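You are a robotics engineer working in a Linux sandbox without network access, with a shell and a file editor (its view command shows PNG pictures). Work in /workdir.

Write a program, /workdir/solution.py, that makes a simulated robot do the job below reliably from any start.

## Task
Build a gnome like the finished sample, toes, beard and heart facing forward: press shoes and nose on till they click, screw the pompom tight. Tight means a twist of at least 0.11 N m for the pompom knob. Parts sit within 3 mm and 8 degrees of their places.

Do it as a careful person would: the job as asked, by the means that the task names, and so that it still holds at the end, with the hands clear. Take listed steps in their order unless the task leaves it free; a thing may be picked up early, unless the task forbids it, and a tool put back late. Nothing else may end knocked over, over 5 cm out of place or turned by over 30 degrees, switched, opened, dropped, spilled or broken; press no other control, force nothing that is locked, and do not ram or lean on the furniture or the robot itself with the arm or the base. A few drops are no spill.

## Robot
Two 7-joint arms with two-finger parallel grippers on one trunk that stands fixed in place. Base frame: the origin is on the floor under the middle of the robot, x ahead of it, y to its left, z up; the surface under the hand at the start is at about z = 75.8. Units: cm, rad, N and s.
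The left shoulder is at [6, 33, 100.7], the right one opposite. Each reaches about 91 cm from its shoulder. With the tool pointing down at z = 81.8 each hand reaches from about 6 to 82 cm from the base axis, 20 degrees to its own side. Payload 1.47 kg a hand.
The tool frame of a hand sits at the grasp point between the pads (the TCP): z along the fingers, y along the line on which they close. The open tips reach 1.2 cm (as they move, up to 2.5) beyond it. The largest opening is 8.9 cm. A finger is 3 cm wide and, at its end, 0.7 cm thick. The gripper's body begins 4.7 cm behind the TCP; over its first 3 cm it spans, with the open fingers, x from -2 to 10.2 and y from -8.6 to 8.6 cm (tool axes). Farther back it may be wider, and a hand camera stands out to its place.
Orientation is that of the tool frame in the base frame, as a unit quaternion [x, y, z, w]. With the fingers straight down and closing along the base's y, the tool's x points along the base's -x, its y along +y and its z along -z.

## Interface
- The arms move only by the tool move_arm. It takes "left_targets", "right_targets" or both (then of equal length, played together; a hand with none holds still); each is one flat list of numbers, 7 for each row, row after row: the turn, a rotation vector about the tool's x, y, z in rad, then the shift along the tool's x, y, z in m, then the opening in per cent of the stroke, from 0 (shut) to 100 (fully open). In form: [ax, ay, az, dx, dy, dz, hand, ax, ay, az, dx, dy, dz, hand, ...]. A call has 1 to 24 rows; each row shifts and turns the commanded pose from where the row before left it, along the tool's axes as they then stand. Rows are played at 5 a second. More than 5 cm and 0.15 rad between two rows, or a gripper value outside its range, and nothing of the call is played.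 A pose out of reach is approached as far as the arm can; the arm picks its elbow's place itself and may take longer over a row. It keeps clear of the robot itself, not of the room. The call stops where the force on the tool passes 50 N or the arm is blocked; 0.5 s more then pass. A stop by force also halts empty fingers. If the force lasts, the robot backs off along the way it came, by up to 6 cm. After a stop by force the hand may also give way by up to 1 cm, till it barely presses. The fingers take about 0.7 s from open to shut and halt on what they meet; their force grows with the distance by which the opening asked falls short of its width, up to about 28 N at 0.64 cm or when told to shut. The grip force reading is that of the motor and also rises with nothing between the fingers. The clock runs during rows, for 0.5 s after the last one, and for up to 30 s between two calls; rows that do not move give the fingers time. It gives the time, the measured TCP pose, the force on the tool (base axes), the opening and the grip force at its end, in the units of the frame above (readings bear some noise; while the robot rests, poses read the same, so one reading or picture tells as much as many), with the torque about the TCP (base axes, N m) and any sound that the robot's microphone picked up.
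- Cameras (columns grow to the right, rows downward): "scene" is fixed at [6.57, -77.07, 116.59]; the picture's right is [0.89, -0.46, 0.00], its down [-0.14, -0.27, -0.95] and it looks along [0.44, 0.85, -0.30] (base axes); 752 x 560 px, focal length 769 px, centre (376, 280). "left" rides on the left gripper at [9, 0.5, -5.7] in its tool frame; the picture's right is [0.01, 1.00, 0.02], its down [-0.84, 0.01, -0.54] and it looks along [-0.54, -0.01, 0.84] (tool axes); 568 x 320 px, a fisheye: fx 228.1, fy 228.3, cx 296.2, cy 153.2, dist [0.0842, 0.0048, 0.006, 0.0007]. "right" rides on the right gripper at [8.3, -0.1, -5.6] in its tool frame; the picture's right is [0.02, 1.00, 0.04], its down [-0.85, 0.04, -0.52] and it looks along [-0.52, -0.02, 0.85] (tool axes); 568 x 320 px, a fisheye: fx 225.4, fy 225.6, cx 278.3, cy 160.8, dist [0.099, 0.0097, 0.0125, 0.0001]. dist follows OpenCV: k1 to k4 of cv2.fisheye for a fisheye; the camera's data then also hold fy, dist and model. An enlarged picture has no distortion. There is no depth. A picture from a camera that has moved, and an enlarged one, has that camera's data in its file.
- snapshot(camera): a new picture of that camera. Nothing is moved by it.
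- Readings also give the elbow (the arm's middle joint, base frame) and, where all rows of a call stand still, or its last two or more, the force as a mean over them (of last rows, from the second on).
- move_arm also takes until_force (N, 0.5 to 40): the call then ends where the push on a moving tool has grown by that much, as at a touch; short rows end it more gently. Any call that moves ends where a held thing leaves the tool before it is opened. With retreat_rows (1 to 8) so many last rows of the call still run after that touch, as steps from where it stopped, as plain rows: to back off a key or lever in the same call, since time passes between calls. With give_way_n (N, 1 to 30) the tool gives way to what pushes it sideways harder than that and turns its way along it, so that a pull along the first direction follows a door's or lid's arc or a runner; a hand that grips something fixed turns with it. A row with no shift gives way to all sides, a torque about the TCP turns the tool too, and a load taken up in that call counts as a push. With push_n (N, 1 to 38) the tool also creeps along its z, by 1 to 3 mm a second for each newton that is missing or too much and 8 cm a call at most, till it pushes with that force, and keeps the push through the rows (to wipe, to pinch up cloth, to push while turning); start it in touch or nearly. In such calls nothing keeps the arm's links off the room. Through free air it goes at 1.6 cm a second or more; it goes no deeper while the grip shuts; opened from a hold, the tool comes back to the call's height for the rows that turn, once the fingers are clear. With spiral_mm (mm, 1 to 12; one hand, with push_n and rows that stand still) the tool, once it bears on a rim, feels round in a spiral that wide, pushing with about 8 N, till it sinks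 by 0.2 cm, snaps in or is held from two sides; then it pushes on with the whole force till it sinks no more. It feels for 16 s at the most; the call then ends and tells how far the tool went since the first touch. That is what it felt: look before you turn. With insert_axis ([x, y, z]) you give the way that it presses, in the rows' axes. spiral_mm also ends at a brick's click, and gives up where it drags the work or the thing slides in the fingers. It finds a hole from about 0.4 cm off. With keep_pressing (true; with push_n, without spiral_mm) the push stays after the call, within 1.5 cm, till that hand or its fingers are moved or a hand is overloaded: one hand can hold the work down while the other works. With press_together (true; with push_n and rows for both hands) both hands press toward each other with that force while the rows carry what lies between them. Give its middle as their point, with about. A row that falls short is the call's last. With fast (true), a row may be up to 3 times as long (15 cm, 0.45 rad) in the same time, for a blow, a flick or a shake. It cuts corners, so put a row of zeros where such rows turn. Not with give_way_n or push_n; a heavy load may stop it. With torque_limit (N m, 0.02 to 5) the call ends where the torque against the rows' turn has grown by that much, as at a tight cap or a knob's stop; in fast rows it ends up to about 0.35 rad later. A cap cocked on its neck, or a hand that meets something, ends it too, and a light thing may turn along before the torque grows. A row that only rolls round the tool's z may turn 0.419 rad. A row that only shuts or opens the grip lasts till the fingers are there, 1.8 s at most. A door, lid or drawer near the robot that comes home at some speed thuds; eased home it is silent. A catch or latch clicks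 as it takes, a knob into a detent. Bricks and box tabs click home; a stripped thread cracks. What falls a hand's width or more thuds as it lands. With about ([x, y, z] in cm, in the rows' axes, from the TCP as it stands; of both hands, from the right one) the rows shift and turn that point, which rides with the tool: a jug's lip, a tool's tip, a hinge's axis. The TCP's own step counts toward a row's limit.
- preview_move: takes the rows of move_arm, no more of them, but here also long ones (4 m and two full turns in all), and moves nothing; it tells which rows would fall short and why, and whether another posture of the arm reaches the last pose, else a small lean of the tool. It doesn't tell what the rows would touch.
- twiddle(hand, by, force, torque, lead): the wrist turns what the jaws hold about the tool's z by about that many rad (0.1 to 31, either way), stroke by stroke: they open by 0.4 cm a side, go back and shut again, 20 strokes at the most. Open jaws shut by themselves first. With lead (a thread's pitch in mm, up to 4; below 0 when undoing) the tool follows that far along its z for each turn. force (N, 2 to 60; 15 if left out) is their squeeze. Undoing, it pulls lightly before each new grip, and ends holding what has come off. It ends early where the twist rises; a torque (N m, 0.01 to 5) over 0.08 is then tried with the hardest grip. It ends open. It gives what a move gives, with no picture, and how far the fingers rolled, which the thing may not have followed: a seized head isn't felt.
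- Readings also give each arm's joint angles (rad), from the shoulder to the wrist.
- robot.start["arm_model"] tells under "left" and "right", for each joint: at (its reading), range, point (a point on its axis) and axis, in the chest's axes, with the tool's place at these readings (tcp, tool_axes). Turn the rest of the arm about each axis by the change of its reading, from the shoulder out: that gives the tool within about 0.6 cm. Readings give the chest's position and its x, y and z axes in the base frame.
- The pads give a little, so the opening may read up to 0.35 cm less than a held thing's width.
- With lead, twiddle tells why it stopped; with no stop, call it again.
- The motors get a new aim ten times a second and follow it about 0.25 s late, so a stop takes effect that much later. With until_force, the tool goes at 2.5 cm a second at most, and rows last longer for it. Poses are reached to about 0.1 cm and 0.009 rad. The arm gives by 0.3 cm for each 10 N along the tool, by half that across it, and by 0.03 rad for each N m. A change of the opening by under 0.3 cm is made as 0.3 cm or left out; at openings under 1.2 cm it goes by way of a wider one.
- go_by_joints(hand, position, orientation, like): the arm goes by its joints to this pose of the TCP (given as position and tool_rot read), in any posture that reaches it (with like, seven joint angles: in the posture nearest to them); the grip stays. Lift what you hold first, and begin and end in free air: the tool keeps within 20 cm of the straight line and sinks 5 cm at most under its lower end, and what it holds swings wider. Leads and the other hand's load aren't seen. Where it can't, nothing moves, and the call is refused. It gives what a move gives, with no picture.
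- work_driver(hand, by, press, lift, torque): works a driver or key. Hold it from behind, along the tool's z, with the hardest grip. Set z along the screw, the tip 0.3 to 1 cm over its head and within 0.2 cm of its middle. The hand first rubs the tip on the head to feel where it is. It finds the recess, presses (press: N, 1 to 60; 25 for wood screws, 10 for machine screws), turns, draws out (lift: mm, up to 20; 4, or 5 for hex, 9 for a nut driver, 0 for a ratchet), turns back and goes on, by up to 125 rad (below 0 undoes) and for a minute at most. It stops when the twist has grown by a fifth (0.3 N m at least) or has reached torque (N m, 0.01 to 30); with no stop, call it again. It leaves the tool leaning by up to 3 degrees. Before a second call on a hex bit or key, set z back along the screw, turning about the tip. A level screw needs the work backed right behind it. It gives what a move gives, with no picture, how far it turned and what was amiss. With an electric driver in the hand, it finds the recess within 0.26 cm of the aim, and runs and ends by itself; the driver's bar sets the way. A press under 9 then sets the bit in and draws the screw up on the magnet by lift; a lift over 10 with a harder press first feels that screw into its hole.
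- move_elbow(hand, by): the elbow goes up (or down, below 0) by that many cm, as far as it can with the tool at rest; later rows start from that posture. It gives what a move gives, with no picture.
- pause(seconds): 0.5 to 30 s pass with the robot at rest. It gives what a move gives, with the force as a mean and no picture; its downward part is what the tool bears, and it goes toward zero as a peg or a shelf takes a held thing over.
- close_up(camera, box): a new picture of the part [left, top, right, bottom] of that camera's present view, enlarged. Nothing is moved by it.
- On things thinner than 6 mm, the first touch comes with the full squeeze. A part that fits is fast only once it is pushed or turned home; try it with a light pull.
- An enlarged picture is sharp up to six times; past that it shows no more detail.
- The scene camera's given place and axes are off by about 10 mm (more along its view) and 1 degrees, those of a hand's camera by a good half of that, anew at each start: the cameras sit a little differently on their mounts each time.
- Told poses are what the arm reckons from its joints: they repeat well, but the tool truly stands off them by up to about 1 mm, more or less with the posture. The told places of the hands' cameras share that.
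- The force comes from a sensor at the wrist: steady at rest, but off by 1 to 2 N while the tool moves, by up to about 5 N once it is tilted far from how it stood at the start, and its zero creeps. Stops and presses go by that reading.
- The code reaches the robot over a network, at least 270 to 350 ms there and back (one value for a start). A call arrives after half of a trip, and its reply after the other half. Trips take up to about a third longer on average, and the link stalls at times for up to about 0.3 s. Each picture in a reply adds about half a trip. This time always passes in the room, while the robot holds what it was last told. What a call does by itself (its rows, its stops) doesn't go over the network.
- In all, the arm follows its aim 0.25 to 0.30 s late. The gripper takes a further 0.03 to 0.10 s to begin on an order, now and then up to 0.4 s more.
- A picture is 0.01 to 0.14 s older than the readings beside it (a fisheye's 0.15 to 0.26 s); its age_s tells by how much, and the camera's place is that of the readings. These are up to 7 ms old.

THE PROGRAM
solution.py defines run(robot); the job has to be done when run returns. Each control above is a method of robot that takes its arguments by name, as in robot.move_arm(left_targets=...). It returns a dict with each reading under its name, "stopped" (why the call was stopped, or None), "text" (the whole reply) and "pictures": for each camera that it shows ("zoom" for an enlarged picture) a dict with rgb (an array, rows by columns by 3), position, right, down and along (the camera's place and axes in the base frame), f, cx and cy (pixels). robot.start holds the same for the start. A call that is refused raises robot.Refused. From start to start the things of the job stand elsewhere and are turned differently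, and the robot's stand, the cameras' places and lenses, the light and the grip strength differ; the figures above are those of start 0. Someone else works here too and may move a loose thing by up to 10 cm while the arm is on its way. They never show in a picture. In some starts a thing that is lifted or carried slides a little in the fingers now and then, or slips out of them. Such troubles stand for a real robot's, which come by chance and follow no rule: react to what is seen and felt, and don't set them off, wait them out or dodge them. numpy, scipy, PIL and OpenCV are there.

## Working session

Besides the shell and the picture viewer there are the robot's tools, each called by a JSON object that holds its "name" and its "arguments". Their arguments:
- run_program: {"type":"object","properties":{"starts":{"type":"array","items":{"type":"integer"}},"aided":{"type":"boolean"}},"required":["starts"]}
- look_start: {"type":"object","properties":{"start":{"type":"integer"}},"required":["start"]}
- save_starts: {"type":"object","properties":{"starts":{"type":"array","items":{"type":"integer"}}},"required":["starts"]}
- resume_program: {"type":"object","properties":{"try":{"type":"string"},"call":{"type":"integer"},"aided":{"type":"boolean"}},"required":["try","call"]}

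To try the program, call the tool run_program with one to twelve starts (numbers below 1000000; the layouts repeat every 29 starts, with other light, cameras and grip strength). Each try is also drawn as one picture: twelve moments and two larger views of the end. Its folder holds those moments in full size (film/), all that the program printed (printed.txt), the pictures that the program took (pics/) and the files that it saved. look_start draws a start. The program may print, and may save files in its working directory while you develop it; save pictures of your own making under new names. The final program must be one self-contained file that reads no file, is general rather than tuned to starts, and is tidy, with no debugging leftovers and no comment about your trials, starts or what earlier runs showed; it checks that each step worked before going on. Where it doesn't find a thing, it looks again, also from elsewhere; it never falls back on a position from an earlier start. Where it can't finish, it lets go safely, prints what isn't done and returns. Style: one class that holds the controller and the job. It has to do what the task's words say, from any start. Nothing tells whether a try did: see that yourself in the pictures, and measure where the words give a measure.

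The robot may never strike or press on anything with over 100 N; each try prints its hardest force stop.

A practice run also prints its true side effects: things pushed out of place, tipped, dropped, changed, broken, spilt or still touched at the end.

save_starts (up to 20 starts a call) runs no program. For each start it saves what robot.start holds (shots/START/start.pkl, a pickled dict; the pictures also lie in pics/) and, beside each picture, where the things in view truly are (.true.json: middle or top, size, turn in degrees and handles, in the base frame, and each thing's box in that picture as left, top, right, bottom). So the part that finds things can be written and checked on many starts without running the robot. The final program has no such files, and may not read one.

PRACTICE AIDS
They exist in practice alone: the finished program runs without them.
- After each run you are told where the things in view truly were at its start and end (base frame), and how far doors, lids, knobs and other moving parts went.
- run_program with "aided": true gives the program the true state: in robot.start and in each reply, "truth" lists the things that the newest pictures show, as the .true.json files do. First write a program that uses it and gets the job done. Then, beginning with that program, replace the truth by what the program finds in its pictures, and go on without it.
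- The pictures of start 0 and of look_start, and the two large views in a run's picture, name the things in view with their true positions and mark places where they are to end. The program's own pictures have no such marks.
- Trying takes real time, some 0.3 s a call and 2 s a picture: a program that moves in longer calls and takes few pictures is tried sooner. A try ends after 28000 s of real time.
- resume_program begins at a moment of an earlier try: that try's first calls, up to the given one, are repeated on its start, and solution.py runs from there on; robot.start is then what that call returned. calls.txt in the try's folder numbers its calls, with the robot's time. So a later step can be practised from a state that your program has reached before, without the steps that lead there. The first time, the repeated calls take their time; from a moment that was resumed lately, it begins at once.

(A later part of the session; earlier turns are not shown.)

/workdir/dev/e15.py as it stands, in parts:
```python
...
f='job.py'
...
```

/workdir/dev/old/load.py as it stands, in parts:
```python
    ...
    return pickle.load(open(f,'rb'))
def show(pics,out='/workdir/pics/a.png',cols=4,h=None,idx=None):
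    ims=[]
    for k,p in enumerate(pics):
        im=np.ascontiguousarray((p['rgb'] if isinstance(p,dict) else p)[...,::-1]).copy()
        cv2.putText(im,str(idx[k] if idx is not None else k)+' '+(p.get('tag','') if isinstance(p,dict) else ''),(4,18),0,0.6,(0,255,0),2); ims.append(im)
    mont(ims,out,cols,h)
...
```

{"name": "run_program", "arguments": {"starts": [518,519,520,521,522,523,524,525,526,527]}}

```text
start 518: the program ran to its end; ended at 1555 s after 947 calls; force stops 0; side effects: none; picture: runs/061_start518/film.png
truly, at the start (base frame, cm): log slice base middle [52.4, -14.2, 87.6], turned -111.0 degrees; gnome body middle [52.3, -33.8, 80.2], turned 140.0 degrees; gnome beard middle [57.4, 9.0, 82.8], turned -75.0 degrees; gnome hat middle [41.3, -35.2, 81.3], turned -79.0 degrees; heart pick middle [57.4, -4.3, 77.5], turned 82.0 degrees; gnome shoe middle [44.9, -44.7, 77.9], turned -59.0 degrees; gnome shoe middle [42.5, -0.7, 77.9], turned -162.0 degrees; gnome nose middle [42.7, -10.5, 77.9], turned -175.0 degrees; pompom knob middle [37.3, -24.9, 78.2], turned -68.0 degrees; loose rose head middle [67.3, -33.9, 79.1], turned -124.0 degrees; small wooden heart middle [69.7, -24.2, 77.8], turned 61.0 degrees; loose rose head middle [76.2, -29.8, 79.1], turned 85.0 degrees; small wooden heart middle [70.4, -15.8, 77.8], turned 70.0 degrees; loose rose head middle [66.5, -51.5, 79.1], turned 136.0 degrees; sample sign middle [46.8, 27.2, 78.9], turned -124.0 degrees; drying stand middle [57.7, 6.5, 81.0], turned -83.0 degrees
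truly, at the end (base frame, cm): log slice base middle [52.1, -14.2, 87.6], turned -107.0 degrees; gnome body middle [52.2, -14.2, 82.4], turned 35.0 degrees; gnome beard middle [51.6, -14.0, 84.8], turned -107.0 degrees; gnome hat middle [52.2, -14.2, 92.7], turned 10.0 degrees; heart pick middle [49.7, -19.2, 83.4], turned -104.0 degrees; gnome shoe middle [47.8, -10.7, 80.1], turned -107.0 degrees; gnome shoe middle [46.7, -14.5, 80.1], turned -107.0 degrees; gnome nose middle [48.3, -12.9, 87.2], turned -107.0 degrees; pompom knob middle [52.3, -14.1, 98.4], turned -63.0 degrees; sample sign middle [46.8, 27.2, 78.9], turned -124.0 degrees
truly, parts that move: heat tool switch slides from 0 (shut) to 13 (open) mm: -0 at the start, -0 to -0 on the way, -0 at the end
the gnome is built

start 519: the program ran to its end; ended at 1751 s after 1090 calls; force stops 0; side effects: none; picture: runs/061_start519/film.png
truly, at the start (base frame, cm): log slice base middle [51.9, -18.1, 87.6], turned -99.0 degrees; gnome body middle [38.1, -40.5, 80.1], turned 11.0 degrees; gnome beard middle [59.0, 9.0, 82.8], turned -104.0 degrees; gnome hat middle [52.2, -35.2, 81.3], turned -93.0 degrees; heart pick middle [43.5, -1.9, 77.4], turned 149.0 degrees; gnome shoe middle [43.1, -24.0, 77.9], turned -51.0 degrees; gnome shoe middle [48.1, 7.2, 77.9], turned -178.0 degrees; gnome nose middle [40.7, -34.5, 77.9], turned 79.0 degrees; pompom knob middle [39.4, -13.1, 78.2], turned 165.0 degrees; sample sign middle [46.8, 17.6, 78.8], turned -113.0 degrees; loose rose head middle [60.1, -39.7, 79.0], turned -85.0 degrees; drying stand middle [58.5, 6.6, 80.9], turned -104.0 degrees; finished sample gnome middle [63.3, 22.8, 88.4], turned -102.0 degrees; loose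 rose head middle [69.7, -28.2, 79.0], turned -68.0 degrees; small wooden heart middle [71.4, -18.3, 77.7], turned 40.0 degrees
truly, at the end (base frame, cm): log slice base middle [52.1, -18.3, 87.6], turned -94.0 degrees; gnome body middle [52.3, -18.2, 82.3], turned -37.0 degrees; gnome beard middle [51.7, -18.2, 84.8], turned -94.0 degrees; gnome hat middle [52.3, -18.2, 92.6], turned 9.0 degrees; heart pick middle [51.1, -23.6, 83.4], turned 90.0 degrees; gnome shoe middle [46.9, -19.8, 80.1], turned -94.0 degrees; gnome shoe middle [47.1, -15.8, 80.1], turned -95.0 degrees; gnome nose middle [48.2, -18.0, 87.1], turned -94.0 degrees; pompom knob middle [52.2, -18.2, 98.4], turned 141.0 degrees
truly, parts that move: heat tool switch slides from 0 (shut) to 13 (open) mm: 0 at the start, 0 to 0 on the way, 0 at the end
the gnome is built

start 520: the program ran to its end; ended at 1773 s after 1107 calls; force stops 0; side effects: none; picture: runs/061_start520/film.png
truly, at the start (base frame, cm): log slice base middle [50.0, -6.0, 87.3], turned -104.0 degrees; gnome body middle [50.9, -32.9, 79.9], turned -26.0 degrees; gnome beard middle [58.7, 15.5, 82.6], turned -108.0 degrees; gnome hat middle [39.4, -23.7, 81.0], turned 162.0 degrees; heart pick middle [62.2, 0.7, 77.2], turned -8.0 degrees; gnome shoe middle [37.7, -14.5, 77.7], turned 39.0 degrees; gnome shoe middle [46.7, 16.8, 77.7], turned -117.0 degrees; gnome nose middle [41.9, 9.7, 77.6], turned -41.0 degrees; pompom knob middle [44.0, -18.4, 78.0], turned 84.0 degrees; sample sign middle [49.8, 26.2, 78.6], turned -64.0 degrees; finished sample gnome middle [62.2, 30.8, 88.1], turned -99.0 degrees; drying stand middle [58.0, 13.0, 80.7], turned -108.0 degrees; loose rose head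 middle [64.8, -20.3, 78.8], turned -116.0 degrees; loose rose head middle [59.9, -31.8, 78.8], turned -128.0 degrees; pliers middle [71.6, 13.4, 77.7], turned 110.0 degrees; small wooden heart middle [69.1, -8.5, 77.5], turned 41.0 degrees
truly, at the end (base frame, cm): log slice base middle [49.8, -5.6, 87.3], turned -106.0 degrees; gnome body middle [49.9, -5.5, 82.1], turned -164.0 degrees; gnome beard middle [49.3, -5.3, 84.6], turned -106.0 degrees; gnome hat middle [49.9, -5.4, 92.4], turned 132.0 degrees; heart pick middle [47.5, -10.4, 83.2], turned -102.0 degrees; gnome shoe middle [44.3, -6.0, 79.9], turned -106.0 degrees; gnome shoe middle [45.4, -2.2, 79.9], turned -104.0 degrees; gnome nose middle [46.0, -4.4, 86.9], turned 74.0 degrees; pompom knob middle [49.9, -5.5, 98.2], turned 53.0 degrees; sample sign middle [49.8, 26.2, 78.6], turned -64.0 degrees
truly, parts that move: heat tool switch slides from 0 (shut) to 13 (open) mm: 0 at the start, 0 to 0 on the way, 0 at the end
body: missed the body
the gnome is built

start 521: the program ran to its end; ended at 1560 s after 971 calls; force stops 0; side effects: none; picture: runs/061_start521/film.png
truly, at the start (base frame, cm): log slice base middle [56.6, 6.3, 86.1], turned -64.0 degrees; gnome body middle [54.1, -12.8, 78.6], turned 137.0 degrees; gnome beard middle [53.8, 33.5, 81.3], turned -77.0 degrees; gnome hat middle [42.4, 10.5, 79.8], turned 37.0 degrees; heart pick middle [53.8, 19.4, 75.9], turned -57.0 degrees; gnome shoe middle [37.4, 27.9, 76.4], turned 97.0 degrees; gnome shoe middle [60.2, -6.0, 76.4], turned 92.0 degrees; gnome nose middle [42.0, 18.4, 76.4], turned -150.0 degrees; pompom knob middle [48.3, -16.2, 76.7], turned -161.0 degrees; drying stand middle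 [54.4, 31.1, 79.4], turned -77.0 degrees; finished sample gnome middle [47.9, 47.6, 86.9], turned -64.0 degrees; sample sign middle [36.2, 44.1, 77.3], turned -44.0 degrees; small wooden heart middle [68.3, 14.4, 76.2], turned 31.0 degrees; loose rose head middle [79.7, -6.5, 77.5], turned -96.0 degrees; loose rose head middle [79.2, -16.9, 77.5], turned -143.0 degrees; loose rose head middle [78.9, 2.8, 77.5], turned -55.0 degrees
truly, at the end (base frame, cm): log slice base middle [57.6, 6.0, 86.1], turned -67.0 degrees; gnome body middle [57.8, 6.1, 80.8], turned 101.0 degrees; gnome beard middle [57.3, 5.9, 83.3], turned -65.0 degrees; gnome hat middle [57.8, 6.2, 91.1], turned 27.0 degrees; heart pick middle [58.9, 0.4, 81.9], turned 114.0 degrees; gnome shoe middle [52.1, 5.9, 78.6], turned -67.0 degrees; gnome shoe middle [53.7, 2.3, 78.6], turned -67.0 degrees; gnome nose middle [54.1, 4.5, 85.6], turned -65.0 degrees; pompom knob middle [57.7, 6.1, 96.9], turned -168.0 degrees; sample sign middle [36.2, 44.1, 77.3], turned -44.0 degrees; finished sample gnome middle [47.9, 47.6, 86.9], turned -64.0 degrees; drying stand middle [54.5, 31.0, 79.4], turned -77.0 degrees
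truly, parts that move: heat tool switch slides from 0 (shut) to 13 (open) mm: 0 at the start, 0 to 0 on the way, 0 at the end
the gnome is built

start 522: the program ran to its end; ended at 1724 s after 1094 calls; force stops 0; side effects: none; picture: runs/061_start522/film.png
truly, at the start (base frame, cm): log slice base middle [54.8, -3.2, 86.6], turned -36.0 degrees; gnome body middle [45.9, -26.7, 79.1], turned 22.0 degrees; gnome beard middle [51.1, 24.3, 81.8], turned -86.0 degrees; gnome hat middle [40.3, -18.7, 80.2], turned 97.0 degrees; heart pick middle [41.4, 16.9, 76.4], turned -32.0 degrees; gnome shoe middle [61.8, -27.5, 76.9], turned 178.0 degrees; gnome shoe middle [31.2, 25.2, 76.9], turned -10.0 degrees; gnome nose middle [43.1, 3.6, 76.8], turned -110.0 degrees; pompom knob middle [41.3, 25.4, 77.2], turned -176.0 degrees; finished sample gnome middle [43.0, 45.6, 87.3], turned -71.0 degrees; drying stand middle [50.7, 21.9, 79.9], turned -100.0 degrees; sample sign middle [31.3, 36.0, 77.8], turned -33.0 degrees; hot glue stick middle [63.7, 23.9, 76.7], turned 120.0 degrees; pliers middle [67.0, 35.5, 76.9], turned 137.0 degrees; round pin dish middle [68.7, 45.1, 77.0], turned 107.0 degrees; hot glue stick middle [65.5, 18.5, 76.7], turned 106.0 degrees
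truly, at the end (base frame, cm): log slice base middle [54.7, -3.3, 86.6], turned -35.0 degrees; gnome body middle [54.8, -3.2, 81.3], turned -45.0 degrees; gnome beard middle [54.4, -3.6, 83.8], turned -35.0 degrees; gnome hat middle [54.7, -3.2, 91.6], turned 135.0 degrees; heart pick middle [58.9, -7.3, 82.4], turned 145.0 degrees; gnome shoe middle [53.3, -8.6, 79.1], turned -35.0 degrees; gnome shoe middle [50.1, -6.2, 79.1], turned -34.0 degrees; gnome nose middle [52.4, -6.5, 86.1], turned 145.0 degrees; pompom knob middle [54.7, -3.1, 97.4], turned 133.0 degrees; finished sample gnome middle [43.0, 45.6, 87.3], turned -71.0 degrees; sample sign middle [31.3, 36.0, 77.8], turned -33.0 degrees; heat tool switch middle [37.3, 74.6, 81.4], slid to -0.0 (shut 0.0, open 1.3)
truly, parts that move: heat tool switch slides from 0 (shut) to 13 (open) mm: -0 at the start, -0 to -0 on the way, -0 at the end
the gnome is built

start 523: the program ran to its end; ended at 1491 s after 948 calls; force stops 0; side effects: none; picture: runs/061_start523/film.png
truly, at the start (base frame, cm): log slice base middle [55.2, -9.2, 86.0], turned -81.0 degrees; gnome body middle [41.5, -38.0, 78.5], turned -20.0 degrees; gnome beard middle [57.4, 12.4, 81.2], turned -97.0 degrees; gnome hat middle [56.6, -27.3, 79.7], turned -9.0 degrees; heart pick middle [42.4, -11.0, 75.8], turned 164.0 degrees; gnome shoe middle [51.7, -22.5, 76.3], turned 14.0 degrees; gnome shoe middle [40.1, -26.8, 76.3], turned -145.0 degrees; gnome nose middle [46.5, 20.2, 76.3], turned -41.0 degrees; pompom knob middle [44.8, 9.8, 76.6], turned 40.0 degrees; drying stand middle [56.8, 9.9, 79.3], turned -105.0 degrees; sample sign middle [37.6, 32.4, 77.2], turned -87.0 degrees; finished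 sample gnome middle [51.9, 36.9, 86.8], turned -86.0 degrees; pliers middle [68.5, 24.5, 76.3], turned 91.0 degrees; hot glue stick middle [73.3, 8.5, 76.1], turned 117.0 degrees; small wooden heart middle [66.9, -6.5, 76.1], turned 80.0 degrees; hot glue stick middle [75.1, 1.7, 76.1], turned 94.0 degrees
truly, at the end (base frame, cm): log slice base middle [55.1, -9.1, 86.0], turned -81.0 degrees; gnome body middle [55.1, -9.0, 80.7], turned -70.0 degrees; gnome beard middle [54.6, -9.0, 83.2], turned -81.0 degrees; gnome hat middle [55.2, -8.9, 91.0], turned 101.0 degrees; heart pick middle [55.1, -14.7, 81.8], turned 99.0 degrees; gnome shoe middle [50.3, -11.8, 78.5], turned -81.0 degrees; gnome shoe middle [49.7, -7.8, 78.5], turned -82.0 degrees; gnome nose middle [51.2, -9.6, 85.5], turned 99.0 degrees; pompom knob middle [55.2, -9.0, 96.8], turned 16.0 degrees; sample sign middle [37.6, 32.4, 77.2], turned -87.0 degrees; finished sample gnome middle [51.9, 36.9, 86.8], turned -86.0 degrees; heat tool switch middle [48.0, 62.8, 80.8], slid to 0.0 (shut 0.0, open 1.3); craft heat tool middle [50.1, 60.7, 77.9], turned -44.0 degrees
truly, parts that move: heat tool switch slides from 0 (shut) to 13 (open) mm: 0 at the start, 0 to 0 on the way, 0 at the end
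the gnome is built

start 524: the program ran to its end; ended at 1720 s after 1089 calls; force stops 0; side effects: none; picture: runs/061_start524/film.png
truly, at the start (base frame, cm): log slice base middle [42.3, -12.8, 86.3], turned -85.0 degrees; gnome body middle [38.8, 5.2, 78.9], turned 128.0 degrees; gnome beard middle [50.9, 11.0, 81.5], turned -97.0 degrees; gnome hat middle [33.6, -27.9, 80.0], turned 123.0 degrees; heart pick middle [45.6, -1.1, 76.2], turned -105.0 degrees; gnome shoe middle [27.4, -34.6, 76.6], turned -170.0 degrees; gnome shoe middle [40.4, 10.8, 76.6], turned -115.0 degrees; gnome nose middle [30.5, -12.7, 76.6], turned 82.0 degrees; pompom knob middle [31.8, -4.9, 76.9], turned -105.0 degrees; finished sample gnome middle [51.7, 26.8, 87.1], turned -86.0 degrees; sample sign middle [39.4, 30.2, 77.6], turned -84.0 degrees; drying stand middle [50.7, 8.5, 79.7], turned -97.0 degrees; loose rose head middle [57.4, -24.2, 77.8], turned -49.0 degrees; pliers middle [63.5, 9.0, 76.6], turned 119.0 degrees; small wooden heart middle [60.0, -11.0, 76.5], turned 84.0 degrees; hot glue stick middle [63.0, -6.2, 76.4], turned 72.0 degrees
truly, at the end (base frame, cm): log slice base middle [42.1, -12.9, 86.3], turned -84.0 degrees; gnome body middle [42.2, -12.8, 81.1], turned -108.0 degrees; gnome beard middle [41.6, -13.0, 83.5], turned -85.0 degrees; gnome hat middle [42.2, -12.9, 91.4], turned 36.0 degrees; heart pick middle [41.8, -18.4, 82.1], turned -85.0 degrees; gnome shoe middle [36.8, -11.3, 78.8], turned -85.0 degrees; gnome shoe middle [37.2, -15.3, 78.8], turned -84.0 degrees; gnome nose middle [38.1, -13.3, 85.9], turned -85.0 degrees; pompom knob middle [42.2, -12.8, 97.1], turned -156.0 degrees; sample sign middle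 [39.4, 30.2, 77.6], turned -84.0 degrees; spare floral wire middle [46.3, -51.1, 75.9]; finished sample gnome middle [51.7, 26.8, 87.1], turned -86.0 degrees; heat tool switch middle [57.2, 54.6, 81.1], slid to -0.0 (shut 0.0, open 1.3); craft heat tool middle [58.6, 52.0, 78.3], turned -62.0 degrees
truly, parts that move: heat tool switch slides from 0 (shut) to 13 (open) mm: -0 at the start, -0 to -0 on the way, -0 at the end
shoe1: the shoe is not in the hand as it should be
the gnome is built

start 525: the program ran to its end; ended at 1366 s after 895 calls; force stops 0; side effects: none; picture: runs/061_start525/film.png
truly, at the start (base frame, cm): log slice base middle [52.0, 0.5, 86.6], turned 177.0 degrees; gnome body middle [57.9, -19.8, 79.2], turned -67.0 degrees; gnome beard middle [48.1, 25.4, 81.9], turned -78.0 degrees; gnome hat middle [59.9, -11.0, 80.3], turned 120.0 degrees; heart pick middle [51.8, 12.8, 76.5], turned -69.0 degrees; gnome shoe middle [40.4, 10.7, 77.0], turned -92.0 degrees; gnome shoe middle [43.5, -21.2, 77.0], turned -99.0 degrees; gnome nose middle [35.7, 8.7, 76.9], turned -88.0 degrees; pompom knob middle [36.0, 25.5, 77.3], turned -22.0 degrees; finished sample gnome middle [45.3, 38.9, 87.4], turned -64.0 degrees; drying stand middle [48.6, 23.0, 80.0], turned -78.0 degrees; sample sign middle [33.0, 38.2, 77.9], turned -107.0 degrees; pliers middle [58.6, 32.0, 77.0], turned 95.0 degrees; hot glue stick middle [68.2, 18.9, 76.8], turned 100.0 degrees; small wooden heart middle [65.3, 4.5, 76.8], turned 87.0 degrees; round pin dish middle [71.1, 33.9, 77.1], turned 48.0 degrees
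truly, at the end (base frame, cm): log slice base middle [52.0, 0.5, 86.6], turned 177.0 degrees; gnome body middle [52.1, 0.5, 81.4], turned -146.0 degrees; gnome beard middle [52.1, 1.0, 83.9], turned 177.0 degrees; gnome hat middle [52.1, 0.5, 91.7], turned 116.0 degrees; heart pick middle [46.3, 1.5, 82.5], turned -179.0 degrees; gnome shoe middle [50.3, 5.7, 79.2], turned 178.0 degrees; gnome shoe middle [54.4, 5.5, 79.2], turned 175.0 degrees; gnome nose middle [52.3, 4.5, 86.2], turned -3.0 degrees; pompom knob middle [52.1, 0.4, 97.5], turned -83.0 degrees; finished sample gnome middle [45.3, 38.9, 87.4], turned -64.0 degrees; sample sign middle [33.0, 38.2, 77.9], turned -107.0 degrees; heat tool switch middle [44.4, 69.8, 81.5], slid to 0.0 (shut 0.0, open 1.3); craft heat tool middle [44.4, 66.8, 78.6], turned -90.0 degrees; drying stand middle [48.7, 23.0, 80.0], turned -78.0 degrees
truly, parts that move: heat tool switch slides from 0 (shut) to 13 (open) mm: 0 at the start, 0 to 0 on the way, 0 at the end
the gnome is built

start 526: the program ran to its end; ended at 1884 s after 1191 calls; force stops 0; side effects: none; picture: runs/061_start526/film.png
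truly, at the start (base frame, cm): log slice base middle [38.9, -27.7, 87.3], turned -99.0 degrees; gnome body middle [43.2, -3.8, 79.9], turned -66.0 degrees; gnome beard middle [49.5, 14.5, 82.5], turned -84.0 degrees; gnome hat middle [51.6, -21.9, 81.0], turned 147.0 degrees; heart pick middle [38.1, 9.0, 77.2], turned -15.0 degrees; gnome shoe middle [50.5, -12.2, 77.6], turned -65.0 degrees; gnome shoe middle [34.6, -5.0, 77.6], turned 24.0 degrees; gnome nose middle [42.9, -10.4, 77.6], turned -51.0 degrees; pompom knob middle [35.1, -13.0, 78.0], turned -102.0 degrees; drying stand middle [49.8, 12.0, 80.7], turned -84.0 degrees; loose rose head middle [64.9, -24.8, 78.8], turned -111.0 degrees; spare floral wire middle [62.8, -45.7, 77.0]; loose rose head middle [61.7, -16.7, 78.8], turned -23.0 degrees; loose rose head middle [68.7, -38.1, 78.8], turned -141.0 degrees; finished sample gnome middle [51.6, 33.8, 88.1], turned -85.0 degrees; small wooden heart middle [64.6, -4.0, 77.5], turned 72.0 degrees
truly, at the end (base frame, cm): log slice base middle [38.9, -27.6, 87.3], turned -99.0 degrees; gnome body middle [39.2, -27.5, 82.1], turned -146.0 degrees; gnome beard middle [38.6, -27.4, 84.5], turned -98.0 degrees; gnome hat middle [39.1, -27.5, 92.4], turned -134.0 degrees; heart pick middle [37.3, -33.2, 83.2], turned -93.0 degrees; gnome shoe middle [33.6, -28.7, 79.8], turned -99.0 degrees; gnome shoe middle [34.2, -24.7, 79.8], turned -99.0 degrees; gnome nose middle [35.1, -26.9, 86.9], turned 81.0 degrees; pompom knob middle [39.1, -27.5, 98.1], turned -135.0 degrees; sample sign middle [37.6, 37.2, 78.6], turned -127.0 degrees; finished sample gnome middle [51.6, 33.8, 88.1], turned -85.0 degrees; heat tool switch middle [48.5, 60.5, 82.1],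 slid to 0.0 (shut 0.0, open 1.3); craft heat tool middle [47.3, 57.8, 79.3], turned -114.0 degrees
truly, parts that move: heat tool switch slides from 0 (shut) to 13 (open) mm: 0 at the start, 0 to 0 on the way, 0 at the end
heart: missed the heart
heart: the heart slipped out
the gnome is built

start 527: the program ran to its end; ended at 1631 s after 969 calls; force stops 0; side effects: none; picture: runs/061_start527/film.png
truly, at the start (base frame, cm): log slice base middle [53.3, -4.3, 87.0], turned -84.0 degrees; gnome body middle [43.0, -11.4, 79.5], turned 174.0 degrees; gnome beard middle [54.2, 24.1, 82.2], turned -75.0 degrees; gnome hat middle [52.3, -27.5, 80.7], turned -158.0 degrees; heart pick middle [42.6, 15.1, 76.8], turned 131.0 degrees; gnome shoe middle [58.6, 11.5, 77.3], turned -76.0 degrees; gnome shoe middle [42.6, -29.3, 77.3], turned -14.0 degrees; gnome nose middle [46.6, -39.8, 77.3], turned -179.0 degrees; pompom knob middle [40.7, 1.5, 77.6], turned -161.0 degrees; drying stand middle [54.7, 21.7, 80.3], turned -82.0 degrees; sample sign middle [39.5, 30.6, 78.2], turned -84.0 degrees; finished sample gnome middle [50.5, 38.2, 87.8], turned -93.0 degrees; pliers middle [65.3, 26.6, 77.3], turned 108.0 degrees; hot glue stick middle [68.2, 12.1, 77.1], turned 94.0 degrees; small wooden heart middle [68.2, -2.2, 77.1], turned 55.0 degrees; hot glue stick middle [71.3, 3.6, 77.1], turned 72.0 degrees
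truly, at the end (base frame, cm): log slice base middle [53.2, -4.2, 87.0], turned -84.0 degrees; gnome body middle [53.2, -4.1, 81.7], turned -47.0 degrees; gnome beard middle [52.7, -4.0, 84.2], turned -85.0 degrees; gnome hat middle [53.2, -4.1, 92.0], turned -49.0 degrees; heart pick middle [52.7, -9.7, 82.8], turned 95.0 degrees; gnome shoe middle [48.3, -6.6, 79.5], turned -84.0 degrees; gnome shoe middle [47.9, -2.6, 79.5], turned -84.0 degrees; gnome nose middle [49.2, -4.3, 86.5], turned 95.0 degrees; pompom knob middle [53.3, -4.1, 97.8], turned -169.0 degrees; finished sample gnome middle [50.5, 38.2, 87.8], turned -93.0 degrees; sample sign middle [39.5, 30.6, 78.2], turned -84.0 degrees; heat tool switch middle [52.8, 58.4, 81.8], slid to 0.0 (shut 0.0, open 1.3); craft heat tool middle [50.8, 56.2, 78.9], turned -133.0 degrees
truly, parts that move: heat tool switch slides from 0 (shut) to 13 (open) mm: 0 at the start, 0 to 0 on the way, 0 at the end
the gnome is built
```

```bash
cd /workdir; python - <<'EOF'
import cv2,numpy as np
im=cv2.imread('runs/061_start518/film.png'); print(im.shape)
T=[]
for s in range(518,528):
    im=cv2.imread(f'runs/061_start{s}/film.png'); import glob
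    p=sorted(glob.glob(f'runs/061_start{s}/pics/*.png')+glob.glob(f'runs/061_start{s}/pics/*.jpg'),key=lambda f:int(''.join(c for c in f.split('/')[-1].split('_')[0] if c.isdigit()) or 0))
    t=cv2.resize(cv2.imread(p[-1]),(330,330)); cv2.putText(t,str(s),(4,22),0,.7,(0,255,0),2); T.append(t)
cv2.imwrite('pics/a.png',np.vstack([np.hstack(T[:5]),np.hstack(T[5:])]))
EOF
cmp solution.py dev/old/final_c.py && echo same; grep -nE "open\(|pickle|truth|TODO|debug|start [0-9]|trial" solution.py; grep -n "print(" solution.py; tail -5 solution.py; grep -n "^class" solution.py
```

```text
(1000, 1280, 3)
same
1430:                print(trouble)
2071:                print("%s: %s" % (name, trouble))
2074:        print("not done: " + ", ".join(left) if left else "the gnome is built")
        print("not done: " + ", ".join(left) if left else "the gnome is built")


def run(robot):
    GnomeBuilder(robot).build()
880:class Trouble(Exception):
884:class OutOfReach(Trouble):
888:class Lost(Trouble):
892:class Moved(Trouble):
896:class Refusal(Trouble):
900:class GnomeBuilder:
```

View /workdir/pics/a.png

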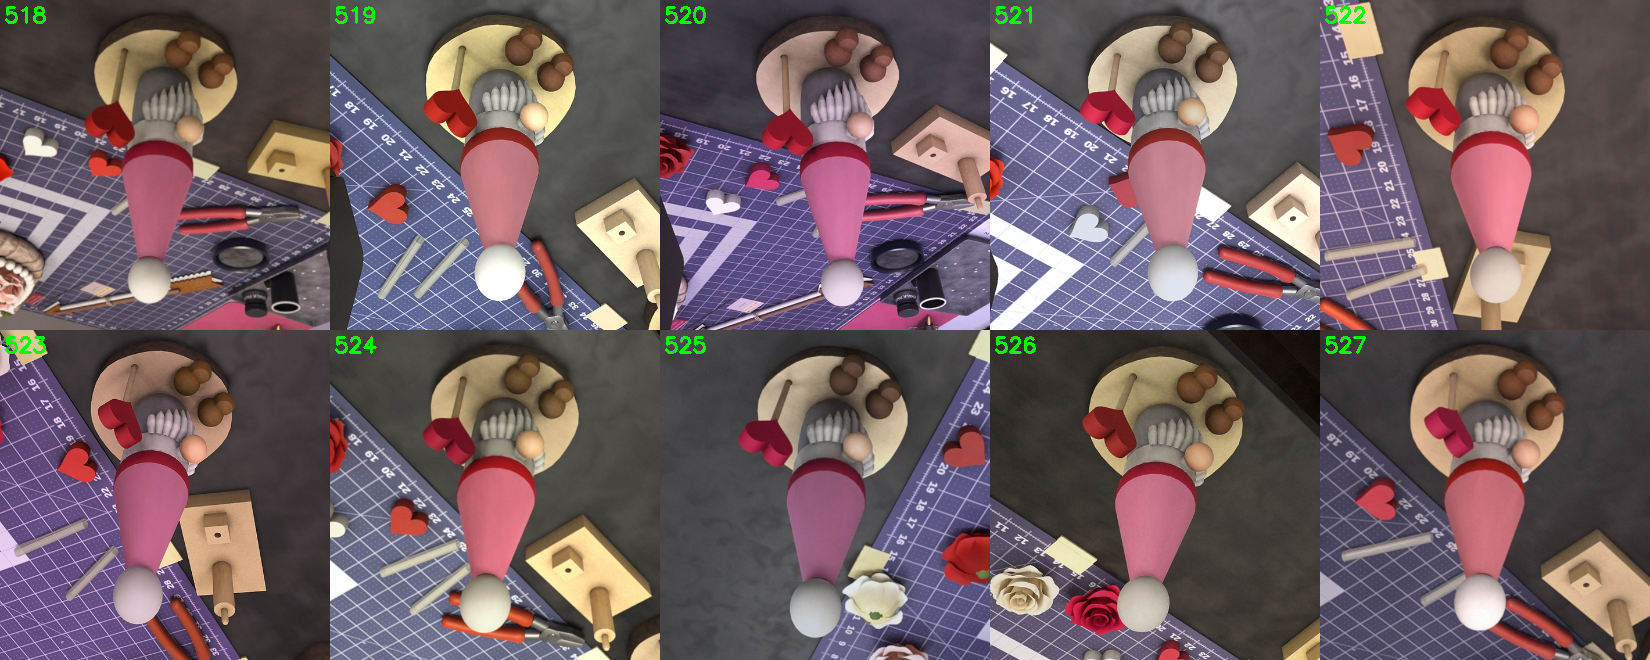

